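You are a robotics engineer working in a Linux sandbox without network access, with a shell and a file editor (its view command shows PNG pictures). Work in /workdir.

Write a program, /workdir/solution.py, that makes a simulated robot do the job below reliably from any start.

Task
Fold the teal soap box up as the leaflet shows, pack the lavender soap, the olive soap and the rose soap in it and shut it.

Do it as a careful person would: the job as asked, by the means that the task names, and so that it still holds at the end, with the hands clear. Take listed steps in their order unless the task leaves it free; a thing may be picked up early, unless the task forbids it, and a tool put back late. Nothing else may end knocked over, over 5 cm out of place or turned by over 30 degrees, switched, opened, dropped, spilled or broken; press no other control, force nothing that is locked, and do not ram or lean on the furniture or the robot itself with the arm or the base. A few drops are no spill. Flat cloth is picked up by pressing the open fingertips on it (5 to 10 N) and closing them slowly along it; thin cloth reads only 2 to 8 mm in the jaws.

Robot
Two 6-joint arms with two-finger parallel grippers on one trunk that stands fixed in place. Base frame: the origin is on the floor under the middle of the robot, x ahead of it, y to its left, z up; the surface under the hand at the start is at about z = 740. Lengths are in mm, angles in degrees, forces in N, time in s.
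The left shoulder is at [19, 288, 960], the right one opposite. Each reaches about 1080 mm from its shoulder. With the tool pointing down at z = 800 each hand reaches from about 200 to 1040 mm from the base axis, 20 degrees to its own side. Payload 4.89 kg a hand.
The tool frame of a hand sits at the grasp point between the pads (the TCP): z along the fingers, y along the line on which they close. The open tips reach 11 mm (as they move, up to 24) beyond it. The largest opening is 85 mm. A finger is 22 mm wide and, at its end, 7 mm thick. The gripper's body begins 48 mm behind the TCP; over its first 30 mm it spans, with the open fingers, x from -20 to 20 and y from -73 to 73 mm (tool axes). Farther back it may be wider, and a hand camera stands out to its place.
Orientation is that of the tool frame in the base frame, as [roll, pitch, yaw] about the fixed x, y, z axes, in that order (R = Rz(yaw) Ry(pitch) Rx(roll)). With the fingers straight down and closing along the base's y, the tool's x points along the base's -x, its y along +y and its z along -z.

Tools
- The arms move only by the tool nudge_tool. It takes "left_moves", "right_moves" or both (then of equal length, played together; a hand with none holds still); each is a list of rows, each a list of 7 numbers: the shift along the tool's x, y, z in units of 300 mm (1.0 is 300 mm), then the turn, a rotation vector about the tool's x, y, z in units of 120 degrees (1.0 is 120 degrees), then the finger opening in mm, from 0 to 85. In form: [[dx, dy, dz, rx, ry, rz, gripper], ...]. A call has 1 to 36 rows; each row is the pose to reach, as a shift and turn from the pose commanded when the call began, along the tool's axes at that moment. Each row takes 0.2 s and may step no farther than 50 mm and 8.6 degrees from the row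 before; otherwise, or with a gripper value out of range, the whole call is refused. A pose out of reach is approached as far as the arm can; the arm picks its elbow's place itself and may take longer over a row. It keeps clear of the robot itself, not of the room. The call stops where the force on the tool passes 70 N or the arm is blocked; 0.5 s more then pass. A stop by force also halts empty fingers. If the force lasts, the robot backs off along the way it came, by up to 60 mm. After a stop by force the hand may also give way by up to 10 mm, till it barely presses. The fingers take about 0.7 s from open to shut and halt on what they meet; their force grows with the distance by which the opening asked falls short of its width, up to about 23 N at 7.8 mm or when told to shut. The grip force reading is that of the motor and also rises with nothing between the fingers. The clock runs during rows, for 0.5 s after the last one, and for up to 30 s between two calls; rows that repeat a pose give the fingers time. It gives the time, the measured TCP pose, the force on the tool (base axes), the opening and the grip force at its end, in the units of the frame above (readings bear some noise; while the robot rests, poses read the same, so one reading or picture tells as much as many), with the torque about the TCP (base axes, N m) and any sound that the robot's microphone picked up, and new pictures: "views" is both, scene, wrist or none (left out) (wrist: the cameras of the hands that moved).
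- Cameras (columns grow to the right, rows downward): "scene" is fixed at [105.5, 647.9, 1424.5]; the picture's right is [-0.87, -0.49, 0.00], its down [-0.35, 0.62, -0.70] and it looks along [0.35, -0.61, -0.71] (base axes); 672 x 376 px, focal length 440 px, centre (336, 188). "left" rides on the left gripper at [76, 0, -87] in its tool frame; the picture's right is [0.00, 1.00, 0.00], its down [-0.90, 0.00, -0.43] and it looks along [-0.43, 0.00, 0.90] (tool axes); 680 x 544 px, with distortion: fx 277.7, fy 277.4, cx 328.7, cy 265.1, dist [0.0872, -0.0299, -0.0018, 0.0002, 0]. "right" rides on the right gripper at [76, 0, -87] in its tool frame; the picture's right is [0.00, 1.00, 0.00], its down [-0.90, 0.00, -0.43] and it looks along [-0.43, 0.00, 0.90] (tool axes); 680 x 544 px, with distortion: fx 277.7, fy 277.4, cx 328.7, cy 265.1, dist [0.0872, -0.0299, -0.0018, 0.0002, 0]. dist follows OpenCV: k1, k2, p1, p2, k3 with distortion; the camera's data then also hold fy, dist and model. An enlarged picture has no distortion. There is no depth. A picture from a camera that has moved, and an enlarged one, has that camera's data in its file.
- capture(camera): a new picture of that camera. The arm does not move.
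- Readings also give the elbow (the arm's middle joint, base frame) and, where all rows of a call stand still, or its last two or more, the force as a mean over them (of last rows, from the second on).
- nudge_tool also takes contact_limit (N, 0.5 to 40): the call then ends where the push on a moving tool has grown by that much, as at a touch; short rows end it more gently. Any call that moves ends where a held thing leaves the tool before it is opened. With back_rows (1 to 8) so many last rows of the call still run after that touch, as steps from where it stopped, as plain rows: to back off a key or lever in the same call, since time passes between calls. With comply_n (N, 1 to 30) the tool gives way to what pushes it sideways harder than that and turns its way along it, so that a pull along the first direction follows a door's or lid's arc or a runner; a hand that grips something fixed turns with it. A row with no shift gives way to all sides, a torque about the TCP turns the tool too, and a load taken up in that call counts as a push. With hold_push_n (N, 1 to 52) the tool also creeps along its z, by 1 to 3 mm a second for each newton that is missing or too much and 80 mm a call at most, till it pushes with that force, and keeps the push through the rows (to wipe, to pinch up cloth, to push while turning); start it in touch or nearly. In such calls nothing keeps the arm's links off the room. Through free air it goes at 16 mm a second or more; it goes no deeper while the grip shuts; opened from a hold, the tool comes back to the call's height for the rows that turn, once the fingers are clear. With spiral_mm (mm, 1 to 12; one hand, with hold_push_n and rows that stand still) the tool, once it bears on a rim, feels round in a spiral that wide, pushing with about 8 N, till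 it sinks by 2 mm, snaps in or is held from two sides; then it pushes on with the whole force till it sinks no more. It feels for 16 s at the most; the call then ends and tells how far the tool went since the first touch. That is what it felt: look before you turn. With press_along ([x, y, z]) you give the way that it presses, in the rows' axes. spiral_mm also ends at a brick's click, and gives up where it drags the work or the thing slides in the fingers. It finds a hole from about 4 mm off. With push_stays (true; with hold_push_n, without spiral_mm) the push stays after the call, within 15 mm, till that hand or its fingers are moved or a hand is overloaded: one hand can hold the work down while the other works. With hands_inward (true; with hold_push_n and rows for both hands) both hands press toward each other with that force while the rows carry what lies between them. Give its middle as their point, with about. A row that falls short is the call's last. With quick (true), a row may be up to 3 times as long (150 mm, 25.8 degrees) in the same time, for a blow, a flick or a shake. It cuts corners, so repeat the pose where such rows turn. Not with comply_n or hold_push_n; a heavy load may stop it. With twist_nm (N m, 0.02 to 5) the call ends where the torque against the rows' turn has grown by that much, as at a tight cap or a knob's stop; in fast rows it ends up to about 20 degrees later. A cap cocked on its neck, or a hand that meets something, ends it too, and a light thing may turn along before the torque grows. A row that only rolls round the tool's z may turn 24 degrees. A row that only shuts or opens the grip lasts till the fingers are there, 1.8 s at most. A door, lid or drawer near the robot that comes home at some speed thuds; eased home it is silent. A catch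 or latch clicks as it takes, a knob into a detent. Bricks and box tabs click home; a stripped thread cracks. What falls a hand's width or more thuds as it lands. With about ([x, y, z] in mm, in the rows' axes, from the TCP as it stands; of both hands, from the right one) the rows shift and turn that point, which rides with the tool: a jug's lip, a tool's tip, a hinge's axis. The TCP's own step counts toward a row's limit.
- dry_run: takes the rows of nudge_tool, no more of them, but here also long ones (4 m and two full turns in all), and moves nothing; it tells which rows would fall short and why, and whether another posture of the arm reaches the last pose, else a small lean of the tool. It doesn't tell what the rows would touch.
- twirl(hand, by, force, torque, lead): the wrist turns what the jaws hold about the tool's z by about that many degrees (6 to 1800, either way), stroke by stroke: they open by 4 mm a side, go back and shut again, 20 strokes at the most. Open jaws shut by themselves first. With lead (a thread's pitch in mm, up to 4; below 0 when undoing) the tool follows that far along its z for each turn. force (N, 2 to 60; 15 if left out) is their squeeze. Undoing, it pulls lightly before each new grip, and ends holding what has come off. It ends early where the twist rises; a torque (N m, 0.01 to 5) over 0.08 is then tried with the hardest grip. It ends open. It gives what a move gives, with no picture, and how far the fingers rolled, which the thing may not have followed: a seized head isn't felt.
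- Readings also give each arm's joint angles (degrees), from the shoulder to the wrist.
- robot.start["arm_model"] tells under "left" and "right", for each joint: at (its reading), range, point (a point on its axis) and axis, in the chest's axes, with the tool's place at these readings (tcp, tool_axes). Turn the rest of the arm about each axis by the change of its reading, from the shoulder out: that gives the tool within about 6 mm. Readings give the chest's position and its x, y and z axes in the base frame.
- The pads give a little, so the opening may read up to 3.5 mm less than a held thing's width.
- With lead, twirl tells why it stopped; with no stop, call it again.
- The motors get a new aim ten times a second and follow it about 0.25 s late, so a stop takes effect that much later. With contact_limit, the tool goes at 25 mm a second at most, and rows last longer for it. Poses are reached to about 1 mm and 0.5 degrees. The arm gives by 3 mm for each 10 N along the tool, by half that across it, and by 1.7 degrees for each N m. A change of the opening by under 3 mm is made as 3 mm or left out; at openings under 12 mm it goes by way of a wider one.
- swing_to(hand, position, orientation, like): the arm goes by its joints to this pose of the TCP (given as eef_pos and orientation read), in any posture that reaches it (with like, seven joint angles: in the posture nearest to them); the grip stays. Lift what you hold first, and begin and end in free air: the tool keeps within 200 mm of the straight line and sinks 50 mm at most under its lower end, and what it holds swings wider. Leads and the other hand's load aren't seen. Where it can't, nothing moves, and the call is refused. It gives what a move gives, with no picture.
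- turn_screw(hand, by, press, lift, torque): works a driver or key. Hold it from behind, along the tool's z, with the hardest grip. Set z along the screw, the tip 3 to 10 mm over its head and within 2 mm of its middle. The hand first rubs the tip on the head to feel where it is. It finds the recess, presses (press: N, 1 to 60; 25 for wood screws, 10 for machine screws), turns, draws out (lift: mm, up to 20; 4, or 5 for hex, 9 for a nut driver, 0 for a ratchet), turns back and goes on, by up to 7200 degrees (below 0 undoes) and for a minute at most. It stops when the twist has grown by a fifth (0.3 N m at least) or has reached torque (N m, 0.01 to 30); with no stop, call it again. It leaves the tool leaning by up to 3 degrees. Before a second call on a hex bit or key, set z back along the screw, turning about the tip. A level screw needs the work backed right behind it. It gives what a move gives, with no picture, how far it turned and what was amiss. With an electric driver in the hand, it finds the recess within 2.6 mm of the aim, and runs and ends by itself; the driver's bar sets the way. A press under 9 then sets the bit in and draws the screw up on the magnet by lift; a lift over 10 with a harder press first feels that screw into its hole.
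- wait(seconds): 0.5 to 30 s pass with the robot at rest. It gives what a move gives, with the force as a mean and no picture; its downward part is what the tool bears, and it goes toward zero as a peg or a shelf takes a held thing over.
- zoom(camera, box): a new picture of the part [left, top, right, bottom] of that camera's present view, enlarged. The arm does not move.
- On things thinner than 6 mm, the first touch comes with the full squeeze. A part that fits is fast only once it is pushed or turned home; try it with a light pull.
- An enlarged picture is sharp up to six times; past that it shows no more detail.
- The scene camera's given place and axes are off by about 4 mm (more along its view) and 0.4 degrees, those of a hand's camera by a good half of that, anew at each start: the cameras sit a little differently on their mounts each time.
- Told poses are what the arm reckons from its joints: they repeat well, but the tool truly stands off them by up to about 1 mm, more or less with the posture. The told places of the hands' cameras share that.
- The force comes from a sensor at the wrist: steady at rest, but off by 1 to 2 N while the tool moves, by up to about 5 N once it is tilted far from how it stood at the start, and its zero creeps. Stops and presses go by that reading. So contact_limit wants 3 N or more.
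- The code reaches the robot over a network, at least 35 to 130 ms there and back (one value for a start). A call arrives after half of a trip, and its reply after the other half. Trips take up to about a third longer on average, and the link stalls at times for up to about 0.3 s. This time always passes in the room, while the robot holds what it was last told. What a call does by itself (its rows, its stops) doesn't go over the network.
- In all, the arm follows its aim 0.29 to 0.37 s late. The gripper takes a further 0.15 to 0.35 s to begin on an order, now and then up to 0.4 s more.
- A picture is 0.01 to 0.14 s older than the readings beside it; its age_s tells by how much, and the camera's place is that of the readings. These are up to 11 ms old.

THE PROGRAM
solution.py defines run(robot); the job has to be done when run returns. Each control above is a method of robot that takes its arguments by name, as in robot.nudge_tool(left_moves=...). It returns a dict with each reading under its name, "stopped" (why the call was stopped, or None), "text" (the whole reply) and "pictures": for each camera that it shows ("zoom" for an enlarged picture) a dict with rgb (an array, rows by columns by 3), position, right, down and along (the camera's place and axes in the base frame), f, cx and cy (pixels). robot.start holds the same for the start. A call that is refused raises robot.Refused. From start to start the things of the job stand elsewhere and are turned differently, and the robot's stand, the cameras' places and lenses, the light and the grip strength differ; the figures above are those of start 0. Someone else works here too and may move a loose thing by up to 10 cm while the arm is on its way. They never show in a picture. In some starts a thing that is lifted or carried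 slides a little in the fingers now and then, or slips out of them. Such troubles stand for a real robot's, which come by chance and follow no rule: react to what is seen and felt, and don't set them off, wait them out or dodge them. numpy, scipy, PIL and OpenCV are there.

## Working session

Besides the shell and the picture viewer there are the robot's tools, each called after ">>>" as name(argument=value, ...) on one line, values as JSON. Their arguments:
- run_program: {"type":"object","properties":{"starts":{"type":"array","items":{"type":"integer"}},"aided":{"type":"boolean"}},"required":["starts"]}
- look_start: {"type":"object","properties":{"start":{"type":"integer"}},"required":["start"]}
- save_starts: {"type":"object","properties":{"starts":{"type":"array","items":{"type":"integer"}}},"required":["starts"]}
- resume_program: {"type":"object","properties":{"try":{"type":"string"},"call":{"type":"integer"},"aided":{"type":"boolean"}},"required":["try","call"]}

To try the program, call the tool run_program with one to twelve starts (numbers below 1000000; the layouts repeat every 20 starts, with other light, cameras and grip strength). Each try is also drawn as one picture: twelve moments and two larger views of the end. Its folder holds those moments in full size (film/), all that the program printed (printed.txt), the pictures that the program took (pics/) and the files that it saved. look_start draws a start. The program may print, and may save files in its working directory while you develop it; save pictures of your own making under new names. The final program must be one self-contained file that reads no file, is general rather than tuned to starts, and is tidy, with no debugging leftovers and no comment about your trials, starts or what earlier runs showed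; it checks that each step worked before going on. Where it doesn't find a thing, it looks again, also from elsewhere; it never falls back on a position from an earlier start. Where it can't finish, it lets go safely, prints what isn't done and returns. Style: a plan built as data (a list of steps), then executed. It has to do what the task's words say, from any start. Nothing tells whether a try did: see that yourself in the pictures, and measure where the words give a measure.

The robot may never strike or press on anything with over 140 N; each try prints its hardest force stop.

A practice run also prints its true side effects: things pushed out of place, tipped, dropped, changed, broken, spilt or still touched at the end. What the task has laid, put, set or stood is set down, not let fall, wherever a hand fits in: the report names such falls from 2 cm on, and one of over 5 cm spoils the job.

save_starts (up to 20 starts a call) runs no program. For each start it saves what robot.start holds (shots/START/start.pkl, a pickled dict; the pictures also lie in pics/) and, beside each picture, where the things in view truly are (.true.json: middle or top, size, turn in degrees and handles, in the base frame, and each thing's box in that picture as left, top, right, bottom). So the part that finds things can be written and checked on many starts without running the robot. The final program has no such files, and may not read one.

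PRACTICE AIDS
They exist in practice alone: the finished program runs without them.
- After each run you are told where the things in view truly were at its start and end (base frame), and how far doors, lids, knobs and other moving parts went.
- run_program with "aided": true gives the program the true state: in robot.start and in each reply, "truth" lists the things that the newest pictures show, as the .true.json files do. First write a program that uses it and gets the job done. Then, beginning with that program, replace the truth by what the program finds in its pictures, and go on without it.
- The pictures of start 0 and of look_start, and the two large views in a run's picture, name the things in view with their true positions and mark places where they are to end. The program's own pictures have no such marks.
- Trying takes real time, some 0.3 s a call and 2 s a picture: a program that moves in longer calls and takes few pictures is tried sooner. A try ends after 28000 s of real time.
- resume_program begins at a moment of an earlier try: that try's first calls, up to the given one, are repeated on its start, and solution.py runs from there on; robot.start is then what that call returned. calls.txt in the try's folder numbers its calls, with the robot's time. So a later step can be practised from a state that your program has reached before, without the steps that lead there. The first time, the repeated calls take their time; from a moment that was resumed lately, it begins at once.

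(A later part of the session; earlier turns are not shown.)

```bash
cd /workdir; cat src/e_steps.py
```

```text
# ---------------------------------------------------------------- the job's state, and looking

AGREEMENT = 0.62


class Job:
    def __init__(self, robot):
        self.rig, self.box = Rig(robot), Box()
        self.room, self.soaps = None, {}

    def lookout(self, hand):
        """Where a hand is clear of the box and its camera overlooks it."""
        angles = self.box.angles
        if hand == "right":
            y, z = -160, 230
        elif angles["back wall"] > 15:
            y, z = 200, 280
        else:
            y, z = 290 if angles["inner wall"] > 60 else 200, 230
        return Way((0, y, z), crosswise(hand, 15))

    def park(self, *hands):
        self.rig.frame = self.box.pose
        for hand in hands:
            if self.rig.tip(hand)[2] < 100:
                self.rig.lift(hand, 110)
        self.rig.move_both({hand: [self.lookout(hand)] for hand in hands}, step=40, rest=2)

    def cramped(self, needs, pose=None, margin=0.0):
        x, y, yaw = self.box.pose if pose is None else pose
        return self.room.shortfall(needs, np.array([x, y]), yaw, self.soaps.values(), margin)

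    def standing_sides(self):
        return [end for end in ("far", "near") if self.box.angles[f"{end} side"] >= 82]

    def adopt(self, box, views):
        if box.agreement(views) < AGREEMENT:
            raise Trouble("the box does not look as expected")
        self.box.become(box)
        self.rig.frame = box.pose

    def look(self, *hands, crease=None):
        """Fit the box to new pictures and measure a crease that has just been worked on."""
        views = [self.rig.view(hand) for hand in hands]
        box = self.box.varied()
        if crease:
            box = box.measured(views, crease)
        box.fit(views)
        self.adopt(box, views)
        return views

    def find_box(self, *creases):
        """Search for the box when it may have moved, and measure creases that are in doubt."""
        self.park(*HANDS)
        views = [self.rig.view(hand) for hand in HANDS]
        box = search_box(self.box, views).measured(views, *creases)
        if box.agreement(views) < 0.8:
            views += self.overview((self.box.pose[0],))
            box = search_box(box, views).measured(views, *creases)
            self.park(*HANDS)
        self.adopt(box, views)
        self.note_soaps(views)

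    def note_soaps(self, views):
        spotted = {name: spot_soap(name, views) for name in SOAPS}
        self.soaps.update({name: pose for name, pose in spotted.items() if pose is not None})
        return spotted

    def overview(self, stations):
        """Pictures from high over the table, with the hands at these distances from the robot."""
        rig, views = self.rig, []
        rig.frame = BASE_FRAME
        rig.move_both({hand: [Way((*rig.tip(hand)[:2], 450))] for hand in HANDS}, step=40)
        for x in stations:
            rig.move_both({"left": [Way((x, 260, 450), fingers_down())],
                           "right": [Way((x, -200, 450), fingers_down())]}, step=40, rest=2)
            views += [rig.view(hand) for hand in HANDS]
        return views

    def hold(self, hand, x, y, lean=25, force=28):
        """Pin the box to the table with one hand's fingertips."""
        rig = self.rig
        here = rig.tip(hand)
        if here[2] < 20 and np.linalg.norm(here[:2] - (x, y)) < 8:
            return rig.press(hand, force)
        height = 25 if here[2] < 20 and np.linalg.norm(here[:2] - (x, y)) < 50 else 100
        if here[2] < height:
            rig.lift(hand, height)
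        rig.move(hand, Way((x, y, height), crosswise(hand, lean), 0))
        if rig.feel(hand, Way((x, y, 4 + lean / 6)), limit=7, step=5) and rig.tip(hand)[2] > 14:
            raise Trouble("something lies where the box is to be held")
        rig.press(hand, force)


def survey(job):
    """Find the blank, the soaps and the free table, and calibrate the cameras on the blank."""
    rig, box = job.rig, job.box
    rig.mounts.update({hand: np.zeros(6) for hand in HANDS})
    views = job.overview((440, 640))
    box.become(search_box(box, views))
    if box.agreement(views) < 0.3:
        raise Trouble("the blank is not to be seen")
    rig.frame = box.pose
    rig.move_both({hand: [Way((40, 30 + 190 * OWN_SIDE[hand], 280), fingers_down())] for hand in HANDS},
                  step=40, rest=2)
    views += [rig.view(hand) for hand in HANDS]
    job.park(*HANDS)
    views += [rig.view(hand) for hand in HANDS]
    box.fit(views, leeway=50, mounts=rig.mounts)
    if min(box.agreement(views[:4]), box.agreement(views[4:])) < 0.7:
        raise Trouble("the pictures of the blank disagree")
    job.note_soaps(views)
    job.room = Room(views, box, job.soaps)


def slide_by_side(job, end, goal):
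    """Pinch a standing side and steer the box by it, with the other hand keeping its distance."""
    rig, start = job.rig, job.box.pose
    hand = handier(*(placed((101.5 * ENDS[end], 0), pose) for pose in (start, goal)))
    handle = Way((101.5 * ENDS[end], -10, 27), crosswise(hand))
    rig.frame = BASE_FRAME
    rig.move(hand, at_pose(handle, start, 60, 22), at_pose(handle, start, 35))
    if rig.feel(hand, at_pose(handle, start), limit=6, step=5):
        return
    rig.move(hand, Way(opening=0), rest=4)
    poses = [start, *np.linspace(start, goal, 12)]
    rig.move_both({hand: [at_pose(handle, pose, 1.5) for pose in poses],
                   OTHER[hand]: [at_pose(job.lookout(OTHER[hand]), pose) for pose in poses]}, step=10, rest=2)
    log("   slid", hand, goal, rig.gap(hand), rig.force(hand))
    rig.move(hand, Way(opening=22), rest=3)


def slide_under_finger(job, goal):
    rig = job.rig
    job.hold("right", 0, 45, lean=0, force=10)
    height = rig.tip("right")[2]
    rig.frame = goal
    rig.move("right", Way((0, 45, height)), step=4, rest=2, hold_push_n=10, may_stop=True)


def make_room(job, *stages):
    """Slide the box to where the hands can get at it in these stages of the work."""
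    box, handles = job.box, job.standing_sides()

    def awkward(pose):
        return (sum(job.cramped(needs, pose, 6) * weight for needs, weight in zip(stages, (1, 0.2)))
                + 0.3 * max(abs(pose[2]) - 9, 0) * bool(handles))

    job.find_box()
    for _ in range(4):
        yaws = np.arange(-33, 34, 3.0) if handles else box.pose[2:]
        goal = job.room.best_place(box, stages, job.soaps.values(), yaws)
        if awkward(box.pose) <= awkward(goal) + 1:
            break
        if handles:
            slide_by_side(job, handles[0], goal)
        else:
            slide_under_finger(job, goal)
        box.pose = goal
        job.find_box()
        log("   got", box.pose, np.array([job.cramped(n) for n in stages]))
    if job.cramped(stages[0]) > 15:
        raise Trouble("there is no room to work round the box")


# ---------------------------------------------------------------- folding

# The section of two shut fingertips across their pads: (out from the middle, up from the tip).
TIP_SECTION = np.array([(0, 0), (6, 0), (11, 6), (12.5, 9)])
SET_PER_DEGREE = 0.63
CREASE_SECONDS = 8
FIRM = 42


def section(origin, out):
    """Turns (distance out from a crease, height) into a point of the box frame."""
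    return lambda distance, height: np.array([*np.add(origin, np.multiply(out, distance)), height])


def bear_on_edge(rig, hand, at, start, axes, push):
    """Touch the table just outside a flat panel and creep up against its cut edge.  Gives the
    table's height and the distance aimed at, which is None if the push does not build up."""
    outward = at(1, 0) - at(0, 0)
    rig.move(hand, Way(at(start, np.clip(rig.tip(hand)[2], 20, 90)), axes, 0), Way(at(start, 20)))
    heights = (10, 6, 3, 2, 1, 0, -1, -2, -3, -4, -5)
    touched = rig.feel(hand, *(Way(at(start, height)) for height in heights), step=5)
    floor = rig.tip(hand)[2]
    if not touched or floor > 4:
        raise Trouble("the table beside the panel is not where it should be")
    aim, height = start - 4, floor - 0.5
    for _ in range(10 if floor < 1.2 else 0):
        rig.move(hand, Way(at(aim, height)), step=0.5, rest=2)
        force = rig.force(hand)
        if force @ outward > push - 1.5:
            return floor, aim
        if rig.tip(hand)[2] > floor + 1.8 and force[2] > 2:
            break
        aim -= np.clip((push - force @ outward) / 2.6, 0.6, 2.5)
        height += np.clip((2 - force[2]) / 3.3, -0.3, 0.4)
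    return floor, None


def prise(rig, hand, at, length, axes, angle, linger, push=12.0):
    """Lift a flat panel off the table by pushing on its cut edge along the arc that it takes."""
    outward = at(1, 0) - at(0, 0)

    def arc(angle, overlap):
        cos, sin = polar(angle)
        return Way(at(edge - length + (length - overlap) * cos, floor + (length - overlap) * sin))

    for extra in (0, 2, 4):
        floor, aim = bear_on_edge(rig, hand, at, length + 9 + 2 * extra, axes, push + extra)
        edge = (rig.tip(hand) - at(0, 0)) @ outward
        log("   edge %.1f floor %.1f z %.1f aim %s"%(edge-length,floor,rig.tip(hand)[2],aim and round(aim-length,1)),rig.force(hand))
        if aim is None and rig.tip(hand)[2] < 1.2:
            return    # the panel stands up already and has given way
        if aim is None:
            rig.lift(hand, 20)
            continue
        rig.move(hand, *(arc(a, edge - aim) for a in np.arange(2.5, angle + 1, 2.5)), rest=2)
        lifted = rig.force(hand) @ outward > 3.5
        log("   arc",rig.force(hand))
        if lifted:
            rig.wait(linger)
        rig.move(hand, *map(arc, np.linspace(angle, 10, 8), np.linspace(edge - aim, -8, 8)),
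                 Way(at(length + 22, 8)), step=8)
        if lifted:
            return
    raise Trouble("the fingertips slip off the panel's edge")


def behind_panel(at, length, angle):
    """The way of the shut fingers that holds a panel at that angle from outside."""
    along, normal = polar(angle), polar(angle - 90)
    if angle <= 90:
        return Way(at(12.5 + length * along[0] + HALF_CARD * along[1], max(3.5, length * along[1] - 16.6)))
    corners = TIP_SECTION[1:] * (-1, 1)
    contact = (0, HALF_CARD) + (length - 11.5) * along + HALF_CARD * normal
    return Way(at(*(contact - corners[np.argmin(corners @ normal)])))


def push_over(rig, hand, at, length, axes, angle, linger):
    """Push a panel that already stands off the table to that angle, and let it spring back."""
    if rig.tip(hand)[2] > 30:
        rig.move(hand, Way(at(length + 22, 90), axes, 0), Way(at(length + 22, 8)))
    rig.move(hand, Way(at(length + 22, 3.5)), *(behind_panel(at, length, a) for a in np.linspace(15, angle, 20)),
             step=8, rest=2)
    if linger:
        rig.wait(linger)
    rig.move(hand, *(behind_panel(at, length, a) for a in np.linspace(angle, 0.4 * angle, 8)), step=12)


def stand_up(job, hand, name, station, axes, bend, wanted, linger=CREASE_SECONDS):
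    """Overbend a panel until it rests within the wanted range of angles."""
    panel = PANELS[name]
    at = section(panel.hinge + station * np.abs(panel.out[::-1]), panel.out)
    length = ((panel.outline - panel.hinge) @ panel.out).max()
    for _ in range(4):
        if job.box.angles[name] >= wanted[0]:
            break
        if job.box.angles[name] < wanted[0] - 25:
            prise(job.rig, hand, at, length, axes, 60, linger=3)
        push_over(job.rig, hand, at, length, axes, bend, linger)
        job.park(hand)
        job.look(hand, crease=name)
        short = wanted[0] - job.box.angles[name]
        if 0 < short < 25:
            bend = min(bend + (short + 2) / SET_PER_DEGREE, 172)
    if not wanted[0] - 3 <= job.box.angles[name] <= wanted[1]:
        raise Trouble(f"the {name} rests at {job.box.angles[name]:.0f} degrees")


def fold_side(job, count):
    """See to it that so many sides stand; the one with more room round it goes first."""
    standing = job.standing_sides()
    if len(standing) >= count:
        return
    end = min((end for end in ("far", "near") if end not in standing), key=lambda end: job.cramped(SIDE_NEEDS[end]))
    log("   ", end, job.box.pose, [round(float(job.cramped(n))) for n in SIDE_NEEDS.values()], job.room.edge)
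    if job.cramped(SIDE_NEEDS[end]) > 3:
        make_room(job, SIDE_NEEDS[end])
    hand = handier(placed((155 * ENDS[end], 0), job.box.pose))
    log("   ", hand, reaches(placed((155 * ENDS[end], 0), job.box.pose)))
    job.hold(OTHER[hand], -20 * ENDS[end], -30 * OWN_SIDE[hand], force=FIRM)
    job.look(hand)
    job.box.angles.update({f"{end} front ear": -14.0, f"{end} back ear": -14.0})
    stand_up(job, hand, f"{end} side", 10 * OWN_SIDE[hand], crosswise(hand), 160, (85, 110))


def fold_ear(job, end, row):
    """Sweep an ear inward with one finger and pinch it toward its side to set the crease."""
    rig, name = job.rig, f"{end} {row} ear"
    hand = "left" if row == "back" else "right"
    sign, row_sign = ENDS[end], OWN_SIDE[hand]

    def way(pad, along, opening, height=12):
        return Way((sign * (101.5 + pad + opening / 2), row_sign * (68.2 + along), height),
                   crosswise(hand, 8), opening)

    if rig.tip(hand)[2] < 100:
        job.park(hand)
    job.hold(OTHER[hand], -20 * sign, -30 * row_sign)
    job.look(hand, crease=name)
    gap = 22
    for _ in range(3):
        if job.box.angles[name] >= 80:
            break
        outside = 30 + 0.9 * max(0, -job.box.angles[name])
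        rig.move(hand, way(outside, 36, 0, 90), way(outside, 36, 0))
        rig.move(hand, way(10, 36, 0), way(-8, 32, 20), way(-20, 22, 40), way(-28, 10, 55), way(-30, -5, 55),
                 way(-28, -18, 55), way(-24, -28, 50), step=6)
        rig.move(hand, *map(way, np.linspace(-24, 2 - gap, 5)[1:], [-28] * 4, np.linspace(50, gap, 5)[1:]), rest=3)
        rig.wait(CREASE_SECONDS)
        rig.move(hand, way(-24, -26, 34), way(-30, -15, 42), way(-32, 0, 48), way(-32, 15, 50), way(-30, 30, 50),
                 step=8)
        job.park(hand)
        job.look(hand, crease=name)
        gap -= 3 if job.box.angles[name] > 60 else 0
    if not 75 <= job.box.angles[name] <= 108:
        raise Trouble(f"the {name} rests at {job.box.angles[name]:.0f} degrees")


def raise_front_wall(job):
    """Crease the top of the front wall, then push the wall upright by the panel beyond it."""
    rig, box = job.rig, job.box
    job.hold("left", 0, 0, force=FIRM)
    job.look("right")
    if box.angles["front wall"] + box.angles["wall top"] < 17:
        prise(rig, "right", section((0, -119), (0, -1)), 48, fingers_down(), 65, CREASE_SECONDS, push=14)
        rig.lift("right", 60)

    def way(distance, height):
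        return Way((0, -81 - distance, height - 5.5), crosswise("right", 30), 0)

    def arc(angles):
        return [way(*(60.5 * polar(angle) + (0, HALF_CARD))) for angle in angles]

    rig.move("right", way(113, 50), way(108, 12))
    rig.move("right", way(88, 12), way(73, 16), *arc(np.linspace(24, 105, 11)), step=5, rest=2)
    rig.wait(CREASE_SECONDS)
    rig.move("right", *arc((90, 75, 60, 45)), way(68, 50), step=10)
    job.park(*HANDS)
    box.angles.update({"wall top": 27.0, "inner wall": 4.0})
    job.look(*HANDS, crease="front wall")
    if not 35 < box.angles["front wall"] < 75:
        raise Trouble("the front wall has not come up")


def tuck_inner_wall(job):
    """Roll the inner wall over the ears with one finger while the other backs the front wall."""
    rig, box = job.rig, job.box

    def finger(front, top, inner, distance):
        normal = polar(270 - front - top - inner)
        contact = ((-71.5, HALF_CARD) + 45.1 * polar(180 - front) + 6.6 * polar(180 - front - top)
                   + distance * polar(180 - front - top - inner) + HALF_CARD * normal)
        return contact - TIP_SECTION[np.argmin(TIP_SECTION @ normal)]

    def way(spot, opening=48):
        return Way((0, spot[0] - opening / 2, spot[1]), fingers_down(), opening)

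    def pinching(inner):
        spot = finger(90, 90, inner, 28 + inner / 90 * 8)
        return way(spot, spot[0] + 73 + 8 * max(0, (50 - inner) / 30))

    job.hold("left", 0, 45, lean=32)
    job.look("right")
    front, top, inner = (box.angles[name] for name in ("front wall", "wall top", "inner wall"))
    y, z = finger(min(35, front - 12), top, inner, 28)
    rig.move("right", way((y - 10, 130)), way((y - 10, z)))
    rig.move("right", *(way(finger(a, top + a / 8, inner + 5, 29)) for a in np.linspace(45, 90, 7)), step=5, rest=2)
    rig.move("right", *(way(finger(90, b, inner + 8, 28)) for b in np.linspace(top + 17, 90, 6)), step=4, rest=2)
    rig.move("right", *map(pinching, np.linspace(inner + 18, 70, 6)), step=2, rest=3)
    # The tabs now scrape over the base: a fresh, low pinch that does not bear down lets them pass.
    for _ in range(3):
        rig.move("right", way((-48, 12), 27), way((-48, 7.5), 27), step=2, rest=3)
        for y, z, opening in ((-53, 8, 21), (-57, 9, 17), (-61, 10, 12), (-65, 10.5, 8), (-68.2, 10, 0)):
            rig.move("right", way((y, z), opening), step=2, rest=3)
        tucked = rig.gap("right") < 11.5
        log("   tuck gap", rig.gap("right"), rig.force("right"))
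        rig.move("right", way((-53, 10), 30), rest=4)
        if tucked:
            break
    job.park("right")
    if not tucked:
        raise Trouble("the inner wall has not gone in")
    box.angles.update({"front wall": 90.0, "wall top": 77.0, "inner wall": 102.0,
                       **{f"{end} {part}": 89.5 for end in ENDS for part in ("side", "front ear")}})
    job.look("right")


def click_tabs(job):
    """Press the top of the front wall until both tabs have clicked into their slots."""
    rig = job.rig
    for x, force in ((0, 20), (-55, 28), (55, 28), (0, 40)):
        rig.move("right", Way((x, -68, 90), crosswise("right"), 0), Way((x, -68, 55)))
        rig.press("right", force, stays=False, rest=12)
        rig.lift("right", 90)
        if rig.clicks >= 2:
            break
    job.box.angles.update({"front wall": 89.5, "wall top": 87.0, "inner wall": 92.0})
    job.park(*HANDS)
    job.look(*HANDS)
    if rig.clicks < 2:
        raise Trouble("the tabs have not clicked home")


def fold_wing(job, end):
    job.hold("right", -15 * ENDS[end], 135, force=FIRM)
    job.look("left")
    stand_up(job, "left", f"{end} wing", 200, crosswise("left"), 160, (88, 115))


def crease_flap(job):
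    """The flap is only bent to a right angle: what spring is left in it holds the lid shut."""
    job.hold("right", 15, 135, force=FIRM)
    job.look("left")
    stand_up(job, "left", "flap", 0, fingers_down(), 92, (35, 75), linger=0)


def under_lid(back, lid, distance, lean):
    """The way of the left fingertips against the lid's outer face, that far from its crease."""
    normal = polar(back + lid - 90)
    stand_off = HALF_CARD + 4 + 7 * abs(polar(-lean) @ normal) - 4 * (polar(90 - lean) @ normal)
    spot = (71.5, HALF_CARD) + 45.2 * polar(back) + distance * polar(back + lid) + stand_off * normal
    return Way((0, *spot), crosswise("left", lean), 0)


def raise_lid(lid):
    """The ways that take the lid, from behind, up to where the back wall stands."""
    return [Way((0, 300, 45), crosswise("left", 45), 0), Way((0, 255, 42)),
            *(under_lid(back, lid + 3, 108, np.interp(back + lid, (45, 90, 130), (45, 25, 42)))
              for back in np.linspace(30, 90, 9))]


def raise_back_wall(job):
    """Lift the lid by a wing, then push it upright from behind to set the back wall's crease."""
    rig, box = job.rig, job.box
    hinge = np.array([0, 71.5, HALF_CARD])

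    def at_wing(angle, opening, pull=0.0, off=0.0):
        tilt = turn((1, 0, 0), angle)
        axes = tilt @ crosswise("left", 32)
        return Way(hinge + tilt @ ((-97, 198 + pull, 16) - hinge) - off * axes[:, 2], axes, opening)

    job.hold("right", 0, -15)
    job.look("left")
    now = box.angles["back wall"]
    if now < 20:
        rig.move("left", at_wing(now, 20, off=110), at_wing(now, 20))
        rig.move("left", at_wing(now, 0), rest=4)
        try:
            rig.move("left", *(at_wing(angle, 0, pull=1) for angle in np.linspace(now + 4, 58, 12)), rest=2)
            rig.wait(6)
            rig.move("left", *(at_wing(angle, 0, pull=0.5) for angle in np.linspace(54, 28, 6)), rest=1)
        finally:
            rig.move("left", Way(opening=20), rest=3)
            rig.move("left", Way(rig.tip("left") - 70 * rig.axes("left")[:, 2]))
        job.park("left")
        job.look("left", crease="back wall")
        if box.angles["back wall"] < 20:
            raise Trouble("the lid has not come up")
    rig.move("left", raise_lid(0)[0])
    rig.move("left", *raise_lid(0)[1:], under_lid(90, 8, 108, 24), step=10, rest=2)
    rig.wait(CREASE_SECONDS)
    rig.move("left", *raise_lid(0)[::-1], step=15)
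    job.park(*HANDS)
    job.look(*HANDS, crease="back wall")
    if box.angles["back wall"] < 35:
        raise Trouble("the back wall has not come up")
```

```bash
cd /workdir; cat src/f_pack.py src/g_plan.py; cat dev/harness.py dev/all.py dev/mk.sh dev/sum.sh dev/res.py dev/ov.py dev/off.py dev/ed.py
```

```text
# ---------------------------------------------------------------- packing

# A grip in the soap's frame: spin 90 takes it by its length, spin 0 by its width.
Grip = namedtuple("Grip", "tip axes span")
FLOOR = 2 * HALF_CARD


def relative(pose, frame):
    """A soap's pose in that frame, with the smaller of the two turns that describe it."""
    return np.array([*(pose[:2] - frame[:2]) @ turn(UP, frame[2])[:2, :2], (pose[2] - frame[2] + 90) % 180 - 90])


def slot_pose(box, slot):
    return np.array([*placed((slot, 1.5), box.pose), box.pose[2] + 90])


def in_box(box, pose):
    return (np.abs(relative(pose, box.pose)[:2]) < (100, 68)).all()


def obstacles(job, name):
    """Points on the box and on the other soaps, in the base frame with heights from the table."""
    rim = box_rim(job.box, job.box.pose)
    others = [soap_outline(pose) for other, pose in job.soaps.items() if other != name]
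    return np.vstack([rim, (rim * (1, 1, 0.5))[rim[:, 2] < 50],
                      *(np.c_[outline, np.full(len(outline), SOAP_SIZE[2] + FLOOR)] for outline in others)])


def locate_soap(job, name):
    """Bring the open right hand over a soap and look, until it is seen to lie still there."""
    rig = job.rig
    for _ in range(6):
        if name not in job.soaps:
            job.park(*HANDS)
            job.note_soaps([rig.view(hand) for hand in HANDS])
        if name not in job.soaps:
            job.note_soaps(job.overview((380, 520, 660)))
            job.park(*HANDS)
            continue
        expected = job.soaps.pop(name)
        rig.frame = np.array([*expected[:2], job.box.pose[2]])
        lean = np.clip((12 - Room.from_pedestals(expected[:2])) / LEAN_REACH, 0, 30)
        outward = np.subtract(expected[:2], PEDESTALS[1])
        tilt = turn(np.cross(UP, (*outward / np.linalg.norm(outward), 0)) @ turn(UP, rig.frame[2]), lean)
        rig.move("right", Way((0, 0, 140), tilt @ fingers_down(), 82), step=35, rest=2)
        seen = job.note_soaps([rig.view("right")])[name]
        if seen is not None and np.linalg.norm(seen[:2] - expected[:2]) < 20:
            return seen
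    raise Trouble(f"the {name} soap is not to be found")


def choose_grip(job, name, pose, bottom):
    """The plainest grip for which the open hand has room: upright and by the length if it can be."""
    spin_to_base = turn(UP, pose[2])
    points = (obstacles(job, name) - (*pose[:2], 0)) @ spin_to_base
    camera_side = placed((-1, -0.3), (0, 0, job.box.pose[2] - pose[2]))
    choices = []
    for (spin, span), pitch, height in product(((90, SOAP_SIZE[0]), (0, SOAP_SIZE[1])), range(-30, 31, 10), (2, 6)):
        axes = max((fingers_down(spin + flip) for flip in (0, 180)), key=lambda axes: axes[:2, 0] @ camera_side)
        axes = axes @ turn((0, 1, 0), pitch)
        tip = (bottom + height + 11 * abs(polar(pitch)[1])) * UP
        across, along, beyond = ((points - tip) @ axes).T
        clear = np.max([np.abs(across) - np.interp(-beyond, (37, 59), (11, 20)), beyond,
                        np.abs(along) - span / 2 - 6 - np.interp(-beyond, (0, 6, 37, 45), (7, 12.5, 13, 30))], 0).min()
        wrist = pose[:2] - (spin_to_base @ axes[:, 2])[:2] * np.degrees(LEAN_REACH)
        room = min(clear, Room.from_pedestals(wrist), 2)
        choices.append((10 * room - abs(pitch) / 5 - height / 2 + spin / 9, Grip(tip, axes, span)))
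    return max(choices, key=lambda choice: choice[0])[1]


def free_place(job, name, pose):
    """A place on the table near that pose at which a soap can be taken in any way."""
    places = grid(MAP_X[::3], MAP_Y[::3]).reshape(-1, 2)
    places = places[np.linalg.norm(places - pose[:2], axis=1) < 330]
    crowding = np.linalg.norm(places[:, None] - obstacles(job, name)[None, ::4, :2], axis=2).min(1)
    room = np.min([crowding - 85, job.room.from_tall(places) - 100, Room.from_pedestals(places) - 20,
                   places[:, 0] - job.room.edge - 70, -(places - job.box.pose[:2]) @ polar(job.box.pose[2] + 90)], 0)
    best = np.argmax(10 * np.minimum(room, 0) - np.linalg.norm(places - pose[:2], axis=1))
    return np.array([*places[best], pose[2]])


def carry_ways(job, name, grip, start, goal):
    """Ways that keep a soap low, yet clear of what is ahead even if it sags in the fingers."""
    points = obstacles(job, name)
    poses = np.linspace(start, goal, 2 + int(np.linalg.norm(goal[:2] - start[:2]) / 15))
    tops = [points[Room.from_soaps(points[:, :2], [pose]) < 20, 2].max(initial=-4) for pose in poses]
    rises = np.maximum.accumulate(maximum_filter1d(tops, 5)) + 22
    return [at_pose(grip, pose, rise) for pose, rise in zip(poses, rises)]


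def lower(rig):
    """Lower what the right hand holds until it rests.  Gives the height of the fingertips."""
    x, y, _ = rig.tip("right")
    rig.feel("right", Way((x, y, -2)), limit=5, step=4)
    return rig.tip("right")[2]


def release(rig, opening):
    rig.move("right", Way(opening=opening), rest=3)
    rig.lift("right", 70)


def move_soap(job, name, pose, slot):
    """Take a soap to its slot or, if it cannot be taken by its length, to a free place."""
    rig, box = job.rig, job.box
    grip = choose_grip(job, name, pose, FLOOR * in_box(box, pose))
    goal = slot_pose(box, slot)
    facing = np.degrees(np.arctan2(-grip.axes[1, 0], -grip.axes[0, 0]))
    goal[2] = pose[2] + (box.pose[2] - pose[2] - facing + 180) % 360 - 180
    if grip.span != SOAP_SIZE[0] or grip.axes[2, 2] > -0.99:
        goal = free_place(job, name, pose)
    ways = carry_ways(job, name, grip, pose, goal)
    log("   grip",pose,grip.tip,grip.span,"%.2f"%grip.axes[2,2],goal)

    def holds():
        return abs(rig.gap("right") - grip.span) < 5

    rig.frame = BASE_FRAME
    rig.move("right", at_pose(grip, pose, 100, grip.span + 13), at_pose(grip, pose, 55), step=35)
    if rig.feel("right", at_pose(grip, pose, 1), limit=6, step=5):
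        log("   blocked",rig.tip("right"))
        return rig.lift("right", 100)
    rig.move("right", at_pose(grip, pose, opening=grip.span - 8), rest=5)
    log("   held",rig.gap("right"),rig.force("right"))
    if holds():
        rig.move("right", *ways, rest=1, may_stop=True)
        log("   carried",rig.gap("right"),rig.force("right"),rig.tip("right"),rig.reply["stopped"])
    if holds() and lower(rig) > grip.tip[2] + 20:
        log("   high",rig.tip("right"))
        rig.lift("right", 75)
        rig.move("right", at_pose(grip, pose, 73), may_stop=True)
        lower(rig)
    log("   down",rig.tip("right")[2])
    job.soaps[name] = np.array([*rig.tip("right")[:2], goal[2]])
    release(rig, grip.span + 8)


def pack(job, name, slot):
    """Put a soap in its slot; one that slips, or lands askew, is looked for and taken again."""
    for _ in range(7):
        job.park("right")
        job.note_soaps(job.look(*HANDS))
        pose = locate_soap(job, name)
        off = relative(pose, slot_pose(job.box, slot))
        log("   soap",off)
        if (np.abs(off) < (11, 6, 7)).all():
            return
        move_soap(job, name, pose, slot)
    raise Trouble(f"the {name} soap does not get to its place")


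SLOTS = dict(zip(SOAPS, (-57, 0, 57)))


def check_soaps(job):
    for name, slot in SLOTS.items():
        pack(job, name, slot)


# ---------------------------------------------------------------- shutting

LID_TOP = 47.9


def lower_lid(job):
    """Bring the lid down with the left hand while the right steers the flap in behind the front wall."""
    rig, box = job.rig, job.box

    def lid_at(rise):
        return under_lid(90.5, 89.5 - rise, 64 + rise / 10, 42)

    def guide(y, height):
        return Way((0, y - 11, height), crosswise("right"), 0)

    rig.move("right", Way((0, -62, 100), crosswise("right", 40), 0), Way((0, -61, 57)))
    rig.press("right", 20)
    lid = max(box.angles["lid"], 0)
    rig.move("left", raise_lid(lid)[0])
    rig.move("left", *raise_lid(lid)[1:], under_lid(90.5, max(lid, 12), 95, 32), under_lid(90.5, max(lid, 24), 75, 40),
             lid_at(min(55, 90 - lid)), lid_at(45), step=10, rest=2)
    peek(job, "45")
    rig.lift("right", 75)
    rig.move("right", Way((0, -125, 80)), guide(-105, 80))
    rig.move("left", lid_at(38), lid_at(32), lid_at(27), step=5, rest=2)
    peek(job, "27")
    rig.move("right", guide(-85, 72), guide(-70, 65), guide(-59, 60), step=6, rest=2)
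    peek(job, "tuck")
    rig.move_both({"left": [lid_at(23), lid_at(19)], "right": [guide(-59, 51), guide(-59, 50.5)]}, step=2, rest=2)
    peek(job, "19")
    rig.move("left", lid_at(15), lid_at(11), step=1.5, rest=2)
    peek(job, "11")
    rig.move("right", guide(-90, 60), Way((0, -130, 120)), step=10)
    peek(job, "off")
    rig.move("left", lid_at(5), lid_at(1.5), step=1.5, rest=3)
    peek(job, "0")
    rig.move("left", Way(rig.tip("left") + 10 * UP), step=3)
    box.angles.update({"back wall": 89.0, "lid": 91.0, "flap": 89.0})
    job.park(*HANDS)
    job.look(*HANDS)


def shut(job):
    """Shut the lid, press its front level with the walls and see that it stays there."""
    rig, box = job.rig, job.box

    def ajar():
        return 180 - box.angles["back wall"] - box.angles["lid"]

    job.park(*HANDS)
    job.look(*HANDS)
    if ajar() > 14:
        lower_lid(job)
    rig.move("right", Way((0, -44, 120), crosswise("right"), 0), Way((0, -44, 85)))
    blocked = rig.feel("right", Way((0, -44, 58)), Way((0, -44, LID_TOP - 1.5)), limit=12)
    peek(job, "pressed")
    job.park("right")
    rig.wait(15)
    job.look(*HANDS, crease="lid")
    if blocked or ajar() > 5:
        raise Trouble("the lid does not stay shut")


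# ---------------------------------------------------------------- the plan

# creases are those in doubt when the step goes wrong; needs is the room it wants round the box.
Step = namedtuple("Step", "title action arguments creases needs", defaults=((), (), None))
SIDES = ("near side", "far side")
FRONT = ("front wall", "wall top", "inner wall")
PLAN = [
    Step("look over the table", survey),
    Step("fold one side up", fold_side, (1,), SIDES),
    Step("slide the blank by that side to where there is room", make_room, (TRAY_NEEDS, LID_NEEDS)),
    Step("fold the other side up", fold_side, (2,), SIDES, TRAY_NEEDS),
    *(Step(f"fold the {end} {row} ear in", fold_ear, (end, row), [f"{end} {row} ear"], TRAY_NEEDS)
      for end, row in (("near", "back"), ("far", "back"), ("far", "front"), ("near", "front"))),
    Step("raise the front wall", raise_front_wall, (), FRONT[:2], TRAY_NEEDS),
    Step("tuck the inner wall in over the ears", tuck_inner_wall, (), FRONT),
    Step("click the tabs home", click_tabs),
    Step("make room for the work on the lid", make_room, (LID_NEEDS,)),
    *(Step(f"fold the {end} wing up", fold_wing, (end,), [f"{end} wing"], LID_NEEDS) for end in ("far", "near")),
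    Step("crease the flap", crease_flap, (), ["flap"], LID_NEEDS),
    Step("raise the back wall", raise_back_wall, (), ["back wall"]),
    *(Step(f"pack the {name} soap", pack, (name, slot)) for name, slot in SLOTS.items()),
    Step("see that all soaps lie in their places", check_soaps),
    Step("shut the lid", shut, (), ["back wall", "lid", "flap"], SHUT_NEEDS),
]
ATTEMPTS = 4


def let_go(job):
    """Set down a soap that is held, release any card and take both hands up."""
    rig = job.rig
    rig.frame = job.box.pose
    for hand in HANDS:
        rig.aim[hand] = rig.measured(hand)
        if rig.gap(hand) > rig.opening[hand] + 1.5:
            if hand == "right" and rig.gap(hand) > SOAP_SIZE[1] - 5:
                lower(rig)
            rig.move(hand, Way(opening=min(rig.gap(hand) + 12, 85)), rest=4, may_stop=True)
    for hand in HANDS:
        if rig.tip(hand)[2] < 180:
            rig.lift(hand, 200)


def recover(job, step):
    """Find out how things stand after a step has gone wrong."""
    let_go(job)
    if job.room:
        job.find_box(*step.creases)
    if step.needs and job.cramped(step.needs) > 5:
        make_room(job, step.needs)


def carry_out(job, step):
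    for attempt in range(ATTEMPTS):
        try:
            if attempt:
                recover(job, step)
            step.action(job, *step.arguments)
            return True
        except (Trouble, job.rig.robot.Refused) as trouble:
            print(f"{step.title}: {trouble}")
            log("TROUBLE", trouble)
    return False


def run(robot):
    job = Job(robot)
    for index, step in enumerate(PLAN):
        if not carry_out(job, step):
            try:
                let_go(job)
            except (Trouble, robot.Refused) as trouble:
                print(f"the hands could not be taken clear: {trouble}")
            print("Not done:", "; ".join(step.title for step in PLAN[index:]))
            return
    print("The box is folded, packed and shut.")

import pickle, time, traceback
np.set_printoptions(precision=1, suppress=True, linewidth=200)
LOG = open('log.txt', 'w')
def log(*a): print(*a, file=LOG, flush=True)
def short(n): return n.replace('teal soap box ', '')
TRUE_NAMES = {'front wall':'front wall','wall top':'wall top','inner wall':'inner wall','back wall':'back wall','lid':'lid','lid flap':'flap'}
for e, w in (('near','left'),('far','right')):
    TRUE_NAMES.update({f'{w} side':f'{e} side', f'{w} front ear':f'{e} front ear', f'{w} back ear':f'{e} back ear', f'{w} lid wing':f'{e} wing'})
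def abbr(n): return n if n in ('lid','flap') else ''.join(w[0] for w in n.split()) if n not in('front wall',) else 'FW'
def true_state(reply):
    T = {t['name']: t for t in reply.get('truth', [])}
    b = T.get('teal soap box'); pose = None
    ax = [np.array(t['axis']) for n, t in T.items() if n[14:] in ('back wall','lid','lid flap')] + [-np.array(t['axis']) for n, t in T.items() if n[14:] in ('front wall','inner wall','wall top')]
    if b: pose = np.array([*b['centre'][:2], np.degrees(np.arctan2(ax[0][1], ax[0][0])) if ax else b['yaw']])
    return pose, {TRUE_NAMES[short(n)]: t['now'] for n, t in T.items() if 'now' in t}, T

STATE = {'truth': {}, 'n': 0}
_view = Rig.view
def _v(self, hand):
    r = self.robot.capture(camera=hand)
    STATE['last'] = r; STATE['n'] += 1
    pose, ang, T = true_state(r); STATE['truth'].update(ang)
    if pose is not None: STATE['pose'] = pose
    v = View(r['pictures'][hand], hand, self.mounts); v.true = (pose, ang, T)
    return v
Rig.view = _v
_look = Job.look
def _l(self, *hands, crease=None):
    before = (self.box.pose.copy(), dict(self.box.angles)); got = []
    keep = self.rig.view
    self.rig.view = lambda h: got.append(keep(h)) or got[-1]
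    try: return _look(self, *hands, crease=crease)
    finally:
        del self.rig.view
        pickle.dump(dict(before=before, crease=crease, mounts=self.rig.mounts, views=[(v.hand, v.lens, v.true) for v in got], truth=dict(STATE['truth'])), open('look%03d.pkl' % STATE['n'], 'wb'))
        tr = STATE['truth']; A = self.box.angles
        ag = self.box.agreement(got); s = '  L%d %.2f' % (STATE['n'], ag); n0 = len(s)
        e = self.box.pose - STATE.get('pose', self.box.pose)
        if np.abs(e * (1, 1, 3)).max() > 1.7: s += ' e%s' % e
        if crease: s += ' %s=%.0f/%s' % (abbr(crease), A[crease], tr.get(crease))
        s += ' ' + ' '.join('%s%.0f/%.0f' % (abbr(n), A[n], tr[n]) for n in A if n != crease and n in tr and abs(A[n] - tr[n]) > 8 and any(n in v.true[1] for v in got))
        if ag < 0.8 or len(s) > n0 + 1: log(s)
Job.look = _l
PEEK = True
def peek(job, tag, hand='right', only=('lid', 'flap', 'back wall')):
    if not PEEK: return
    g = job.rig; pose, ang, T = true_state(g.robot.capture(camera=hand))
    log('   ', tag, *['%s%s F%s' % (h[0], g.tip(h), g.force(h)) for h in HANDS], {abbr(n): ang.get(n) for n in only}, pose if pose is None else pose[:2])
_play = Rig.play
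def _b(self, rows, **kw):
    try: return _play(self, rows, **kw)
    finally:
        extra = [l for l in self.reply['text'].split('\n') if not l.startswith(('clock', 'left_', 'right_', 'chest', 'left joints', 'right joints', 'stops so far', 'stopped'))]
        if extra: log('   text:', extra)
        st = self.reply['stopped']
        if st and 'changed by as much' not in st and 'held thing' not in st: log('   ', st[:110], [self.reply[h + '_joint angles'] for h in rows])
        for h in rows:
            f = np.linalg.norm(self.force(h))
            if f > 32 and 'hold_push_n' not in kw: log('    force', h, self.force(h), self.tip(h))
Rig.play = _b
def save_state(job, name):
    room = job.room and (job.room.edge, job.room.distances.astype(np.float16))
    pickle.dump((dict(pose=job.box.pose, angles=job.box.angles, room=room), job.soaps, job.rig.mounts, job.rig.opening), open(name, 'wb'))
def load_job(robot):
    job = Job(robot)
    if 'SAVED' in globals():
        import base64, zlib
        b, job.soaps, m, job.rig.opening = pickle.loads(zlib.decompress(base64.b64decode(SAVED)))
        job.box.pose, job.box.angles = b['pose'], b['angles']; job.rig.mounts.update(m); job.rig.frame = job.box.pose
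        if b.get('room'):
            job.room = Room.__new__(Room); job.room.edge, job.room.distances = b['room'][0], b['room'][1].astype(np.float32)
    return job
def dev_run(robot, first=0, last=99, job=None):
    job = job or load_job(robot)
    for i, step in enumerate(PLAN):
        if not first <= i <= last: continue
        log(i, step.action.__name__, 't%.1f' % job.rig.reply['clock'])
        save_state(job, 'state%02d.pkl' % i)
        try:
            if not carry_out(job, step): break
        except Exception: log(traceback.format_exc()); break
    else: save_state(job, 'state%02d.pkl' % (min(last, len(PLAN) - 1) + 1)); log('done t%.1f' % job.rig.reply['clock'])
    log('end', {abbr(n): a for n, a in STATE['truth'].items()})
    return job
def run(robot): dev_run(robot)
#!/bin/bash
cd /workdir; cat "$@" > solution.py; python3 -m py_compile solution.py
#!/bin/bash
# compact summary of a run: only what is out of the ordinary
n=${1:-$(ls /workdir/runs | tail -1 | cut -c1-3)}
for d in /workdir/runs/${n}*; do echo "== $(basename $d)"; python3 - $d/log.txt <<'P'
import sys,re
step='';shown=False
for l in open(sys.argv[1]):
    l=re.sub(r' +',' ',l.rstrip()).replace("'",'').replace('[ ','[')
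    if re.match(r'\d+ \w+ t',l): step=l;shown=False;continue
    keep=re.search(r'TROUBLE|stopped|force |text: (?!\[heard: click, click\])|None \[|high|blocked|Error|Traceback|^end|^done|pressed|^ 0 l',l)
    m=re.match(r' arc \[(\S+) (\S+)',l)
    if m and abs(float(m[1]))+abs(float(m[2]))<5: keep=True
    m=re.match(r' L\d+ ([\d.]+)',l)
    if m and float(m[1])<0.75: keep=True
    m=re.match(r' down ([\d.]+)',l)
    if m and not 3.5<float(m[1])<7: keep=True
    m=re.match(r' (held|carried) ([\d.]+)',l)
    if m and abs(float(m[2])-68)>1: keep=True
    m=re.match(r' tuck gap ([\d.]+)',l)
    if m and float(m[1])>10.5: keep=True
    if keep:
        if not shown and not l.startswith(('end','done')): print(step); shown=True
        print(l[:190])
P
done
#!/usr/bin/env python3
# dev/res.py RUNDIR STEP -> writes dev/_state.py, prints the call to resume from
import sys,base64,zlib,re
run,step=sys.argv[1],int(sys.argv[2]); d='/workdir/runs/'+run
open('/workdir/dev/_state.py','w').write('SAVED=%r\n'%base64.b64encode(zlib.compress(open(d+'/state%02d.pkl'%step,'rb').read())).decode())
t=[float(m.group(1)) for l in open(d+'/log.txt') for m in [re.match(r'(?:%d .*|done) t([\d.]+)'%step,l)] if m][0]
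calls=[l.split() for l in open(d+'/calls.txt') if l[0].isdigit()]
print(t,[ (c[0],c[1],c[3]) for c in calls if abs(float(c[1])-t)<1.2])
exec(open('/workdir/dev/off.py').read())
def load(run,n):
    d=pickle.load(open('/workdir/runs/%s/look%03d.pkl'%(run,n),'rb'))
    views=[View(p,h,d['mounts']) for h,p,t in d['views']]
    b=Box(); b.pose=d['before'][0].copy(); b.angles=dict(d['before'][1])
    tp=[t[0] for h,p,t in d['views'] if t[0] is not None]
    return b,views,d,(tp[0] if tp else None)
def overlay(b,v,scale=1.5,span=2.5):
    im=cv2.resize(v.lens['rgb'][:330,:,::-1].copy(),None,fx=scale,fy=scale,interpolation=cv2.INTER_CUBIC)
    idx,_,px,nm=v.rim_in_sight(b.frames()); off=v.edges_near(px,nm,span)
    for p,o in zip(px,off): cv2.circle(im,tuple(np.int32((p+.5)*scale)),1,(0,255,255) if np.isfinite(o) else (0,0,255),-1)
    return im
import sys,pickle,time,glob,os; sys.path.insert(0,'/workdir/dev')
exec(''.join(open(f).read() for f in sorted(glob.glob('/workdir/src/[a-d]_*.py'))))
from lay import truth,boxpose,rect
np.set_printoptions(precision=2,suppress=True,linewidth=200)

def sub(f, a, b, n=1):
    f='/workdir/src/'+f; s=open(f).read(); assert s.count(a)>=1, (f,a); open(f,'w').write(s.replace(a,b) if n==0 else s.replace(a,b,n))
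def between(f, a, b, new):
    f='/workdir/src/'+f; s=open(f).read(); i=s.index(a); j=s.index(b,i) if b else len(s); open(f,'w').write(s[:i]+new+s[j:])
```

```bash
cd /workdir; cat runs/040_start33/log.txt | cut -c1-220; ls runs/040_start33; ls runs | tail -20
```

```text
0 survey t0.0
1 fold_side t14.4
    far [361.5 156.3 -19.5] [23, 0] 192.0
    left [547.6 689.6]
   edge 4.4 floor 0.3 z 0.3 aim 0.6 [10.5  0.2  0.1]
   arc [8.8 0.8 4.8]
  L10 0.96 fs=87/86.8 
2 make_room t74.2
   slid right [380. 112. -30.] 2.9 [-0.1  0.3 -0.3]
   got [380.6 111.3 -29.9] [ 0.  50.9]
3 fold_side t98.5
    near [380.6 111.3 -29.9] [0, 0] 192.0
    right [297.  636.4]
   edge 5.2 floor 0.2 z -0.2 aim 1.0 [-10.7   1.3   1.5]
   arc [-8.5 -1.5  5. ]
  L16 0.87 ns=88/86.9 
4 fold_ear t157.6
  L17 0.95 nbe=-14/-13.0 
  L18 0.95 nbe=94/92.2 
5 fold_ear t199.0
  L19 0.95 fbe=-14/-12.9 
  L20 0.96 fbe=94/92.0 
6 fold_ear t232.7
  L21 0.89 ffe=-13/-12.9 
  L22 0.91 ffe=89/90.4 
7 fold_ear t274.4
  L23 0.91 nfe=-13/-13.0 
   text: ["right hand out of reach, approached as far as the arm can: row 13 (row 13: the arm would meet the robot's body; short by 6.0 mm and 0.0 degrees)"]
TROUBLE a move ended early (out of reach)
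  L26 0.91 nfe=-13/-13.0 
  L27 0.97 nfe=90/90.4 
8 raise_front_wall t332.1
   edge 2.9 floor -0.2 z -0.1 aim -2.1 [  0.  -14.8   9. ]
   arc [ 1.3 -8.9  9.4]
  L30 0.96 FW=50/49.4 wt27/9 iw4/26
9 tuck_inner_wall t406.9
  L31 0.96 wt27/9 iw4/26
   tuck gap 10.3 [ 0.5 11.7 -4.5]
  L32 0.44 FW90/52 wt77/29 iw102/74
TROUBLE the box does not look as expected
  L35 0.96 e[-0.2 -2.1  0.2] wt54/29 iw45/74
   tuck gap 9.2 [ 1.4  7.4 -0.8]
  L36 0.51 FW90/52 wt77/31 iw102/75
TROUBLE the box does not look as expected
  L39 1.00 e[ 0.1 -2.2  0.2] wt96/31 iw-4/75
   tuck gap 9.2 [-0.6  8.5 -0.7]
  L40 0.50 FW90/52 wt77/32 iw102/75
TROUBLE the box does not look as expected
  L43 0.96 wt55/32 iw43/75
   tuck gap 9.2 [-0.2  7.8 -1.1]
  L44 0.53 FW90/52 wt77/32 iw102/75
TROUBLE the box does not look as expected
end {'iw': 74.8, 'wt': 32.1, 'lid': -0.0, 'flap': 0.0, 'FW': 52.4, 'fw': 0.0, 'ffe': 88.3, 'bw': 0.0, 'fbe': 91.9, 'nw': 0.0, 'nfe': 88.3, 'ns': 87.4, 'fs': 87.4, 'nbe': 92.1}
calls.txt
film
film.png
log.txt
look009.pkl
look010.pkl
look015.pkl
look016.pkl
look017.pkl
look018.pkl
look019.pkl
look020.pkl
look021.pkl
look022.pkl
look023.pkl
look026.pkl
look027.pkl
look028.pkl
look030.pkl
look031.pkl
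look032.pkl
look035.pkl
look036.pkl
look039.pkl
look040.pkl
look043.pkl
look044.pkl
pics
printed.txt
solution.py
state00.pkl
state01.pkl
state02.pkl
state03.pkl
state04.pkl
state05.pkl
state06.pkl
state07.pkl
state08.pkl
state09.pkl
036_start24
036_start26
036_start28
036_start30
036_start31
036_start33
036_start35
037_start24
037_start28
037_start33
038_start33
039_start33
040_start0
040_start22
040_start26
040_start30
040_start31
040_start33
040_start35
040_start38
```

```bash
cd /workdir; cat runs/040_start35/log.txt | cut -c1-260; ls runs/040_start35; grep -A12 "^9 tuck" runs/040_start30/log.txt | cut -c1-200
```

```text
0 survey t0.0
1 fold_side t14.7
    far [475.3 259.   14.7] [0, 0] 244.0
    left [578.1 914.1]
   edge 4.8 floor -0.3 z 0.9 aim 0.7 [10.6 -1.  -0.1]
   arc [8.3 1.3 6.3]
  L10 0.97 fs=87/87.1 
2 make_room t75.8
   slid left [496. 288. -21.] 2.7 [-0.7 -0.1 -0.3]
   got [496.1 287.3 -20.6] [0. 0.]
3 fold_side t101.5
    near [496.1 287.3 -20.6] [0, 0] 244.0
    right [301.3 815.4]
   edge 3.8 floor -0.3 z -0.3 aim -0.2 [-11.   -0.4  -0.7]
   arc [-8.3 -1.8  4. ]
   text: ['right hand out of reach, approached as far as the arm can: row 17 (row 17: the arm would meet the other arm; short by 7.0 mm and 0.0 degrees)']
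TROUBLE a move ended early (out of reach)
   text: ['left hand out of reach, approached as far as the arm can: row 3 (row 3: the arm would meet the other arm; short by 7.0 mm and 0.0 degrees)']
    force left [ 1.3 -1.8 32. ] [22.1 31.   6.7]
TROUBLE a move ended early (out of reach)
   text: ['left hand out of reach, approached as far as the arm can: row 2 (row 2: the arm would meet the other arm; short by 3.0 mm and 0.0 degrees)']
TROUBLE a move ended early (out of reach)
   text: ['left hand out of reach, approached as far as the arm can: row 2 (row 2: the arm would meet the other arm; short by 4.0 mm and 0.0 degrees)']
    force left [ 1.  -1.6 32. ] [22.1 31.   6.7]
TROUBLE a move ended early (out of reach)
end {'iw': -0.0, 'wt': 0.0, 'lid': 0.0, 'flap': 0.0, 'FW': 0.0, 'fw': 0.0, 'ffe': -13.6, 'bw': 0.0, 'fbe': -13.6, 'nw': 0.1, 'nfe': 0.0, 'ns': 0.0, 'fs': 87.1, 'nbe': 0.2}
calls.txt
film
film.png
log.txt
look009.pkl
look010.pkl
look015.pkl
pics
printed.txt
solution.py
state00.pkl
state01.pkl
state02.pkl
state03.pkl
9 tuck_inner_wall t395.2
   tuck gap 9.2 [ 0.9 -6.6 -0.8]
  L29 0.86 e[1.4 2.7 0.2] 
10 click_tabs t450.1
   text: ['heard: click, click']
  L31 0.93 e[0.9 2.1 0.2] 
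11 make_room t465.4
12 fold_wing t468.0
   edge 4.3 floor -0.4 z 0.6 aim 0.1 [11.1 -0.2  0.2]
   arc [8.8 2.2 5.3]
  L35 0.98 fw=91/90.6 
13 fold_wing t529.8
   edge 5.4 floor 0.2 z -0.5 aim 1.2 [-12.2  -0.1   8.5]
```

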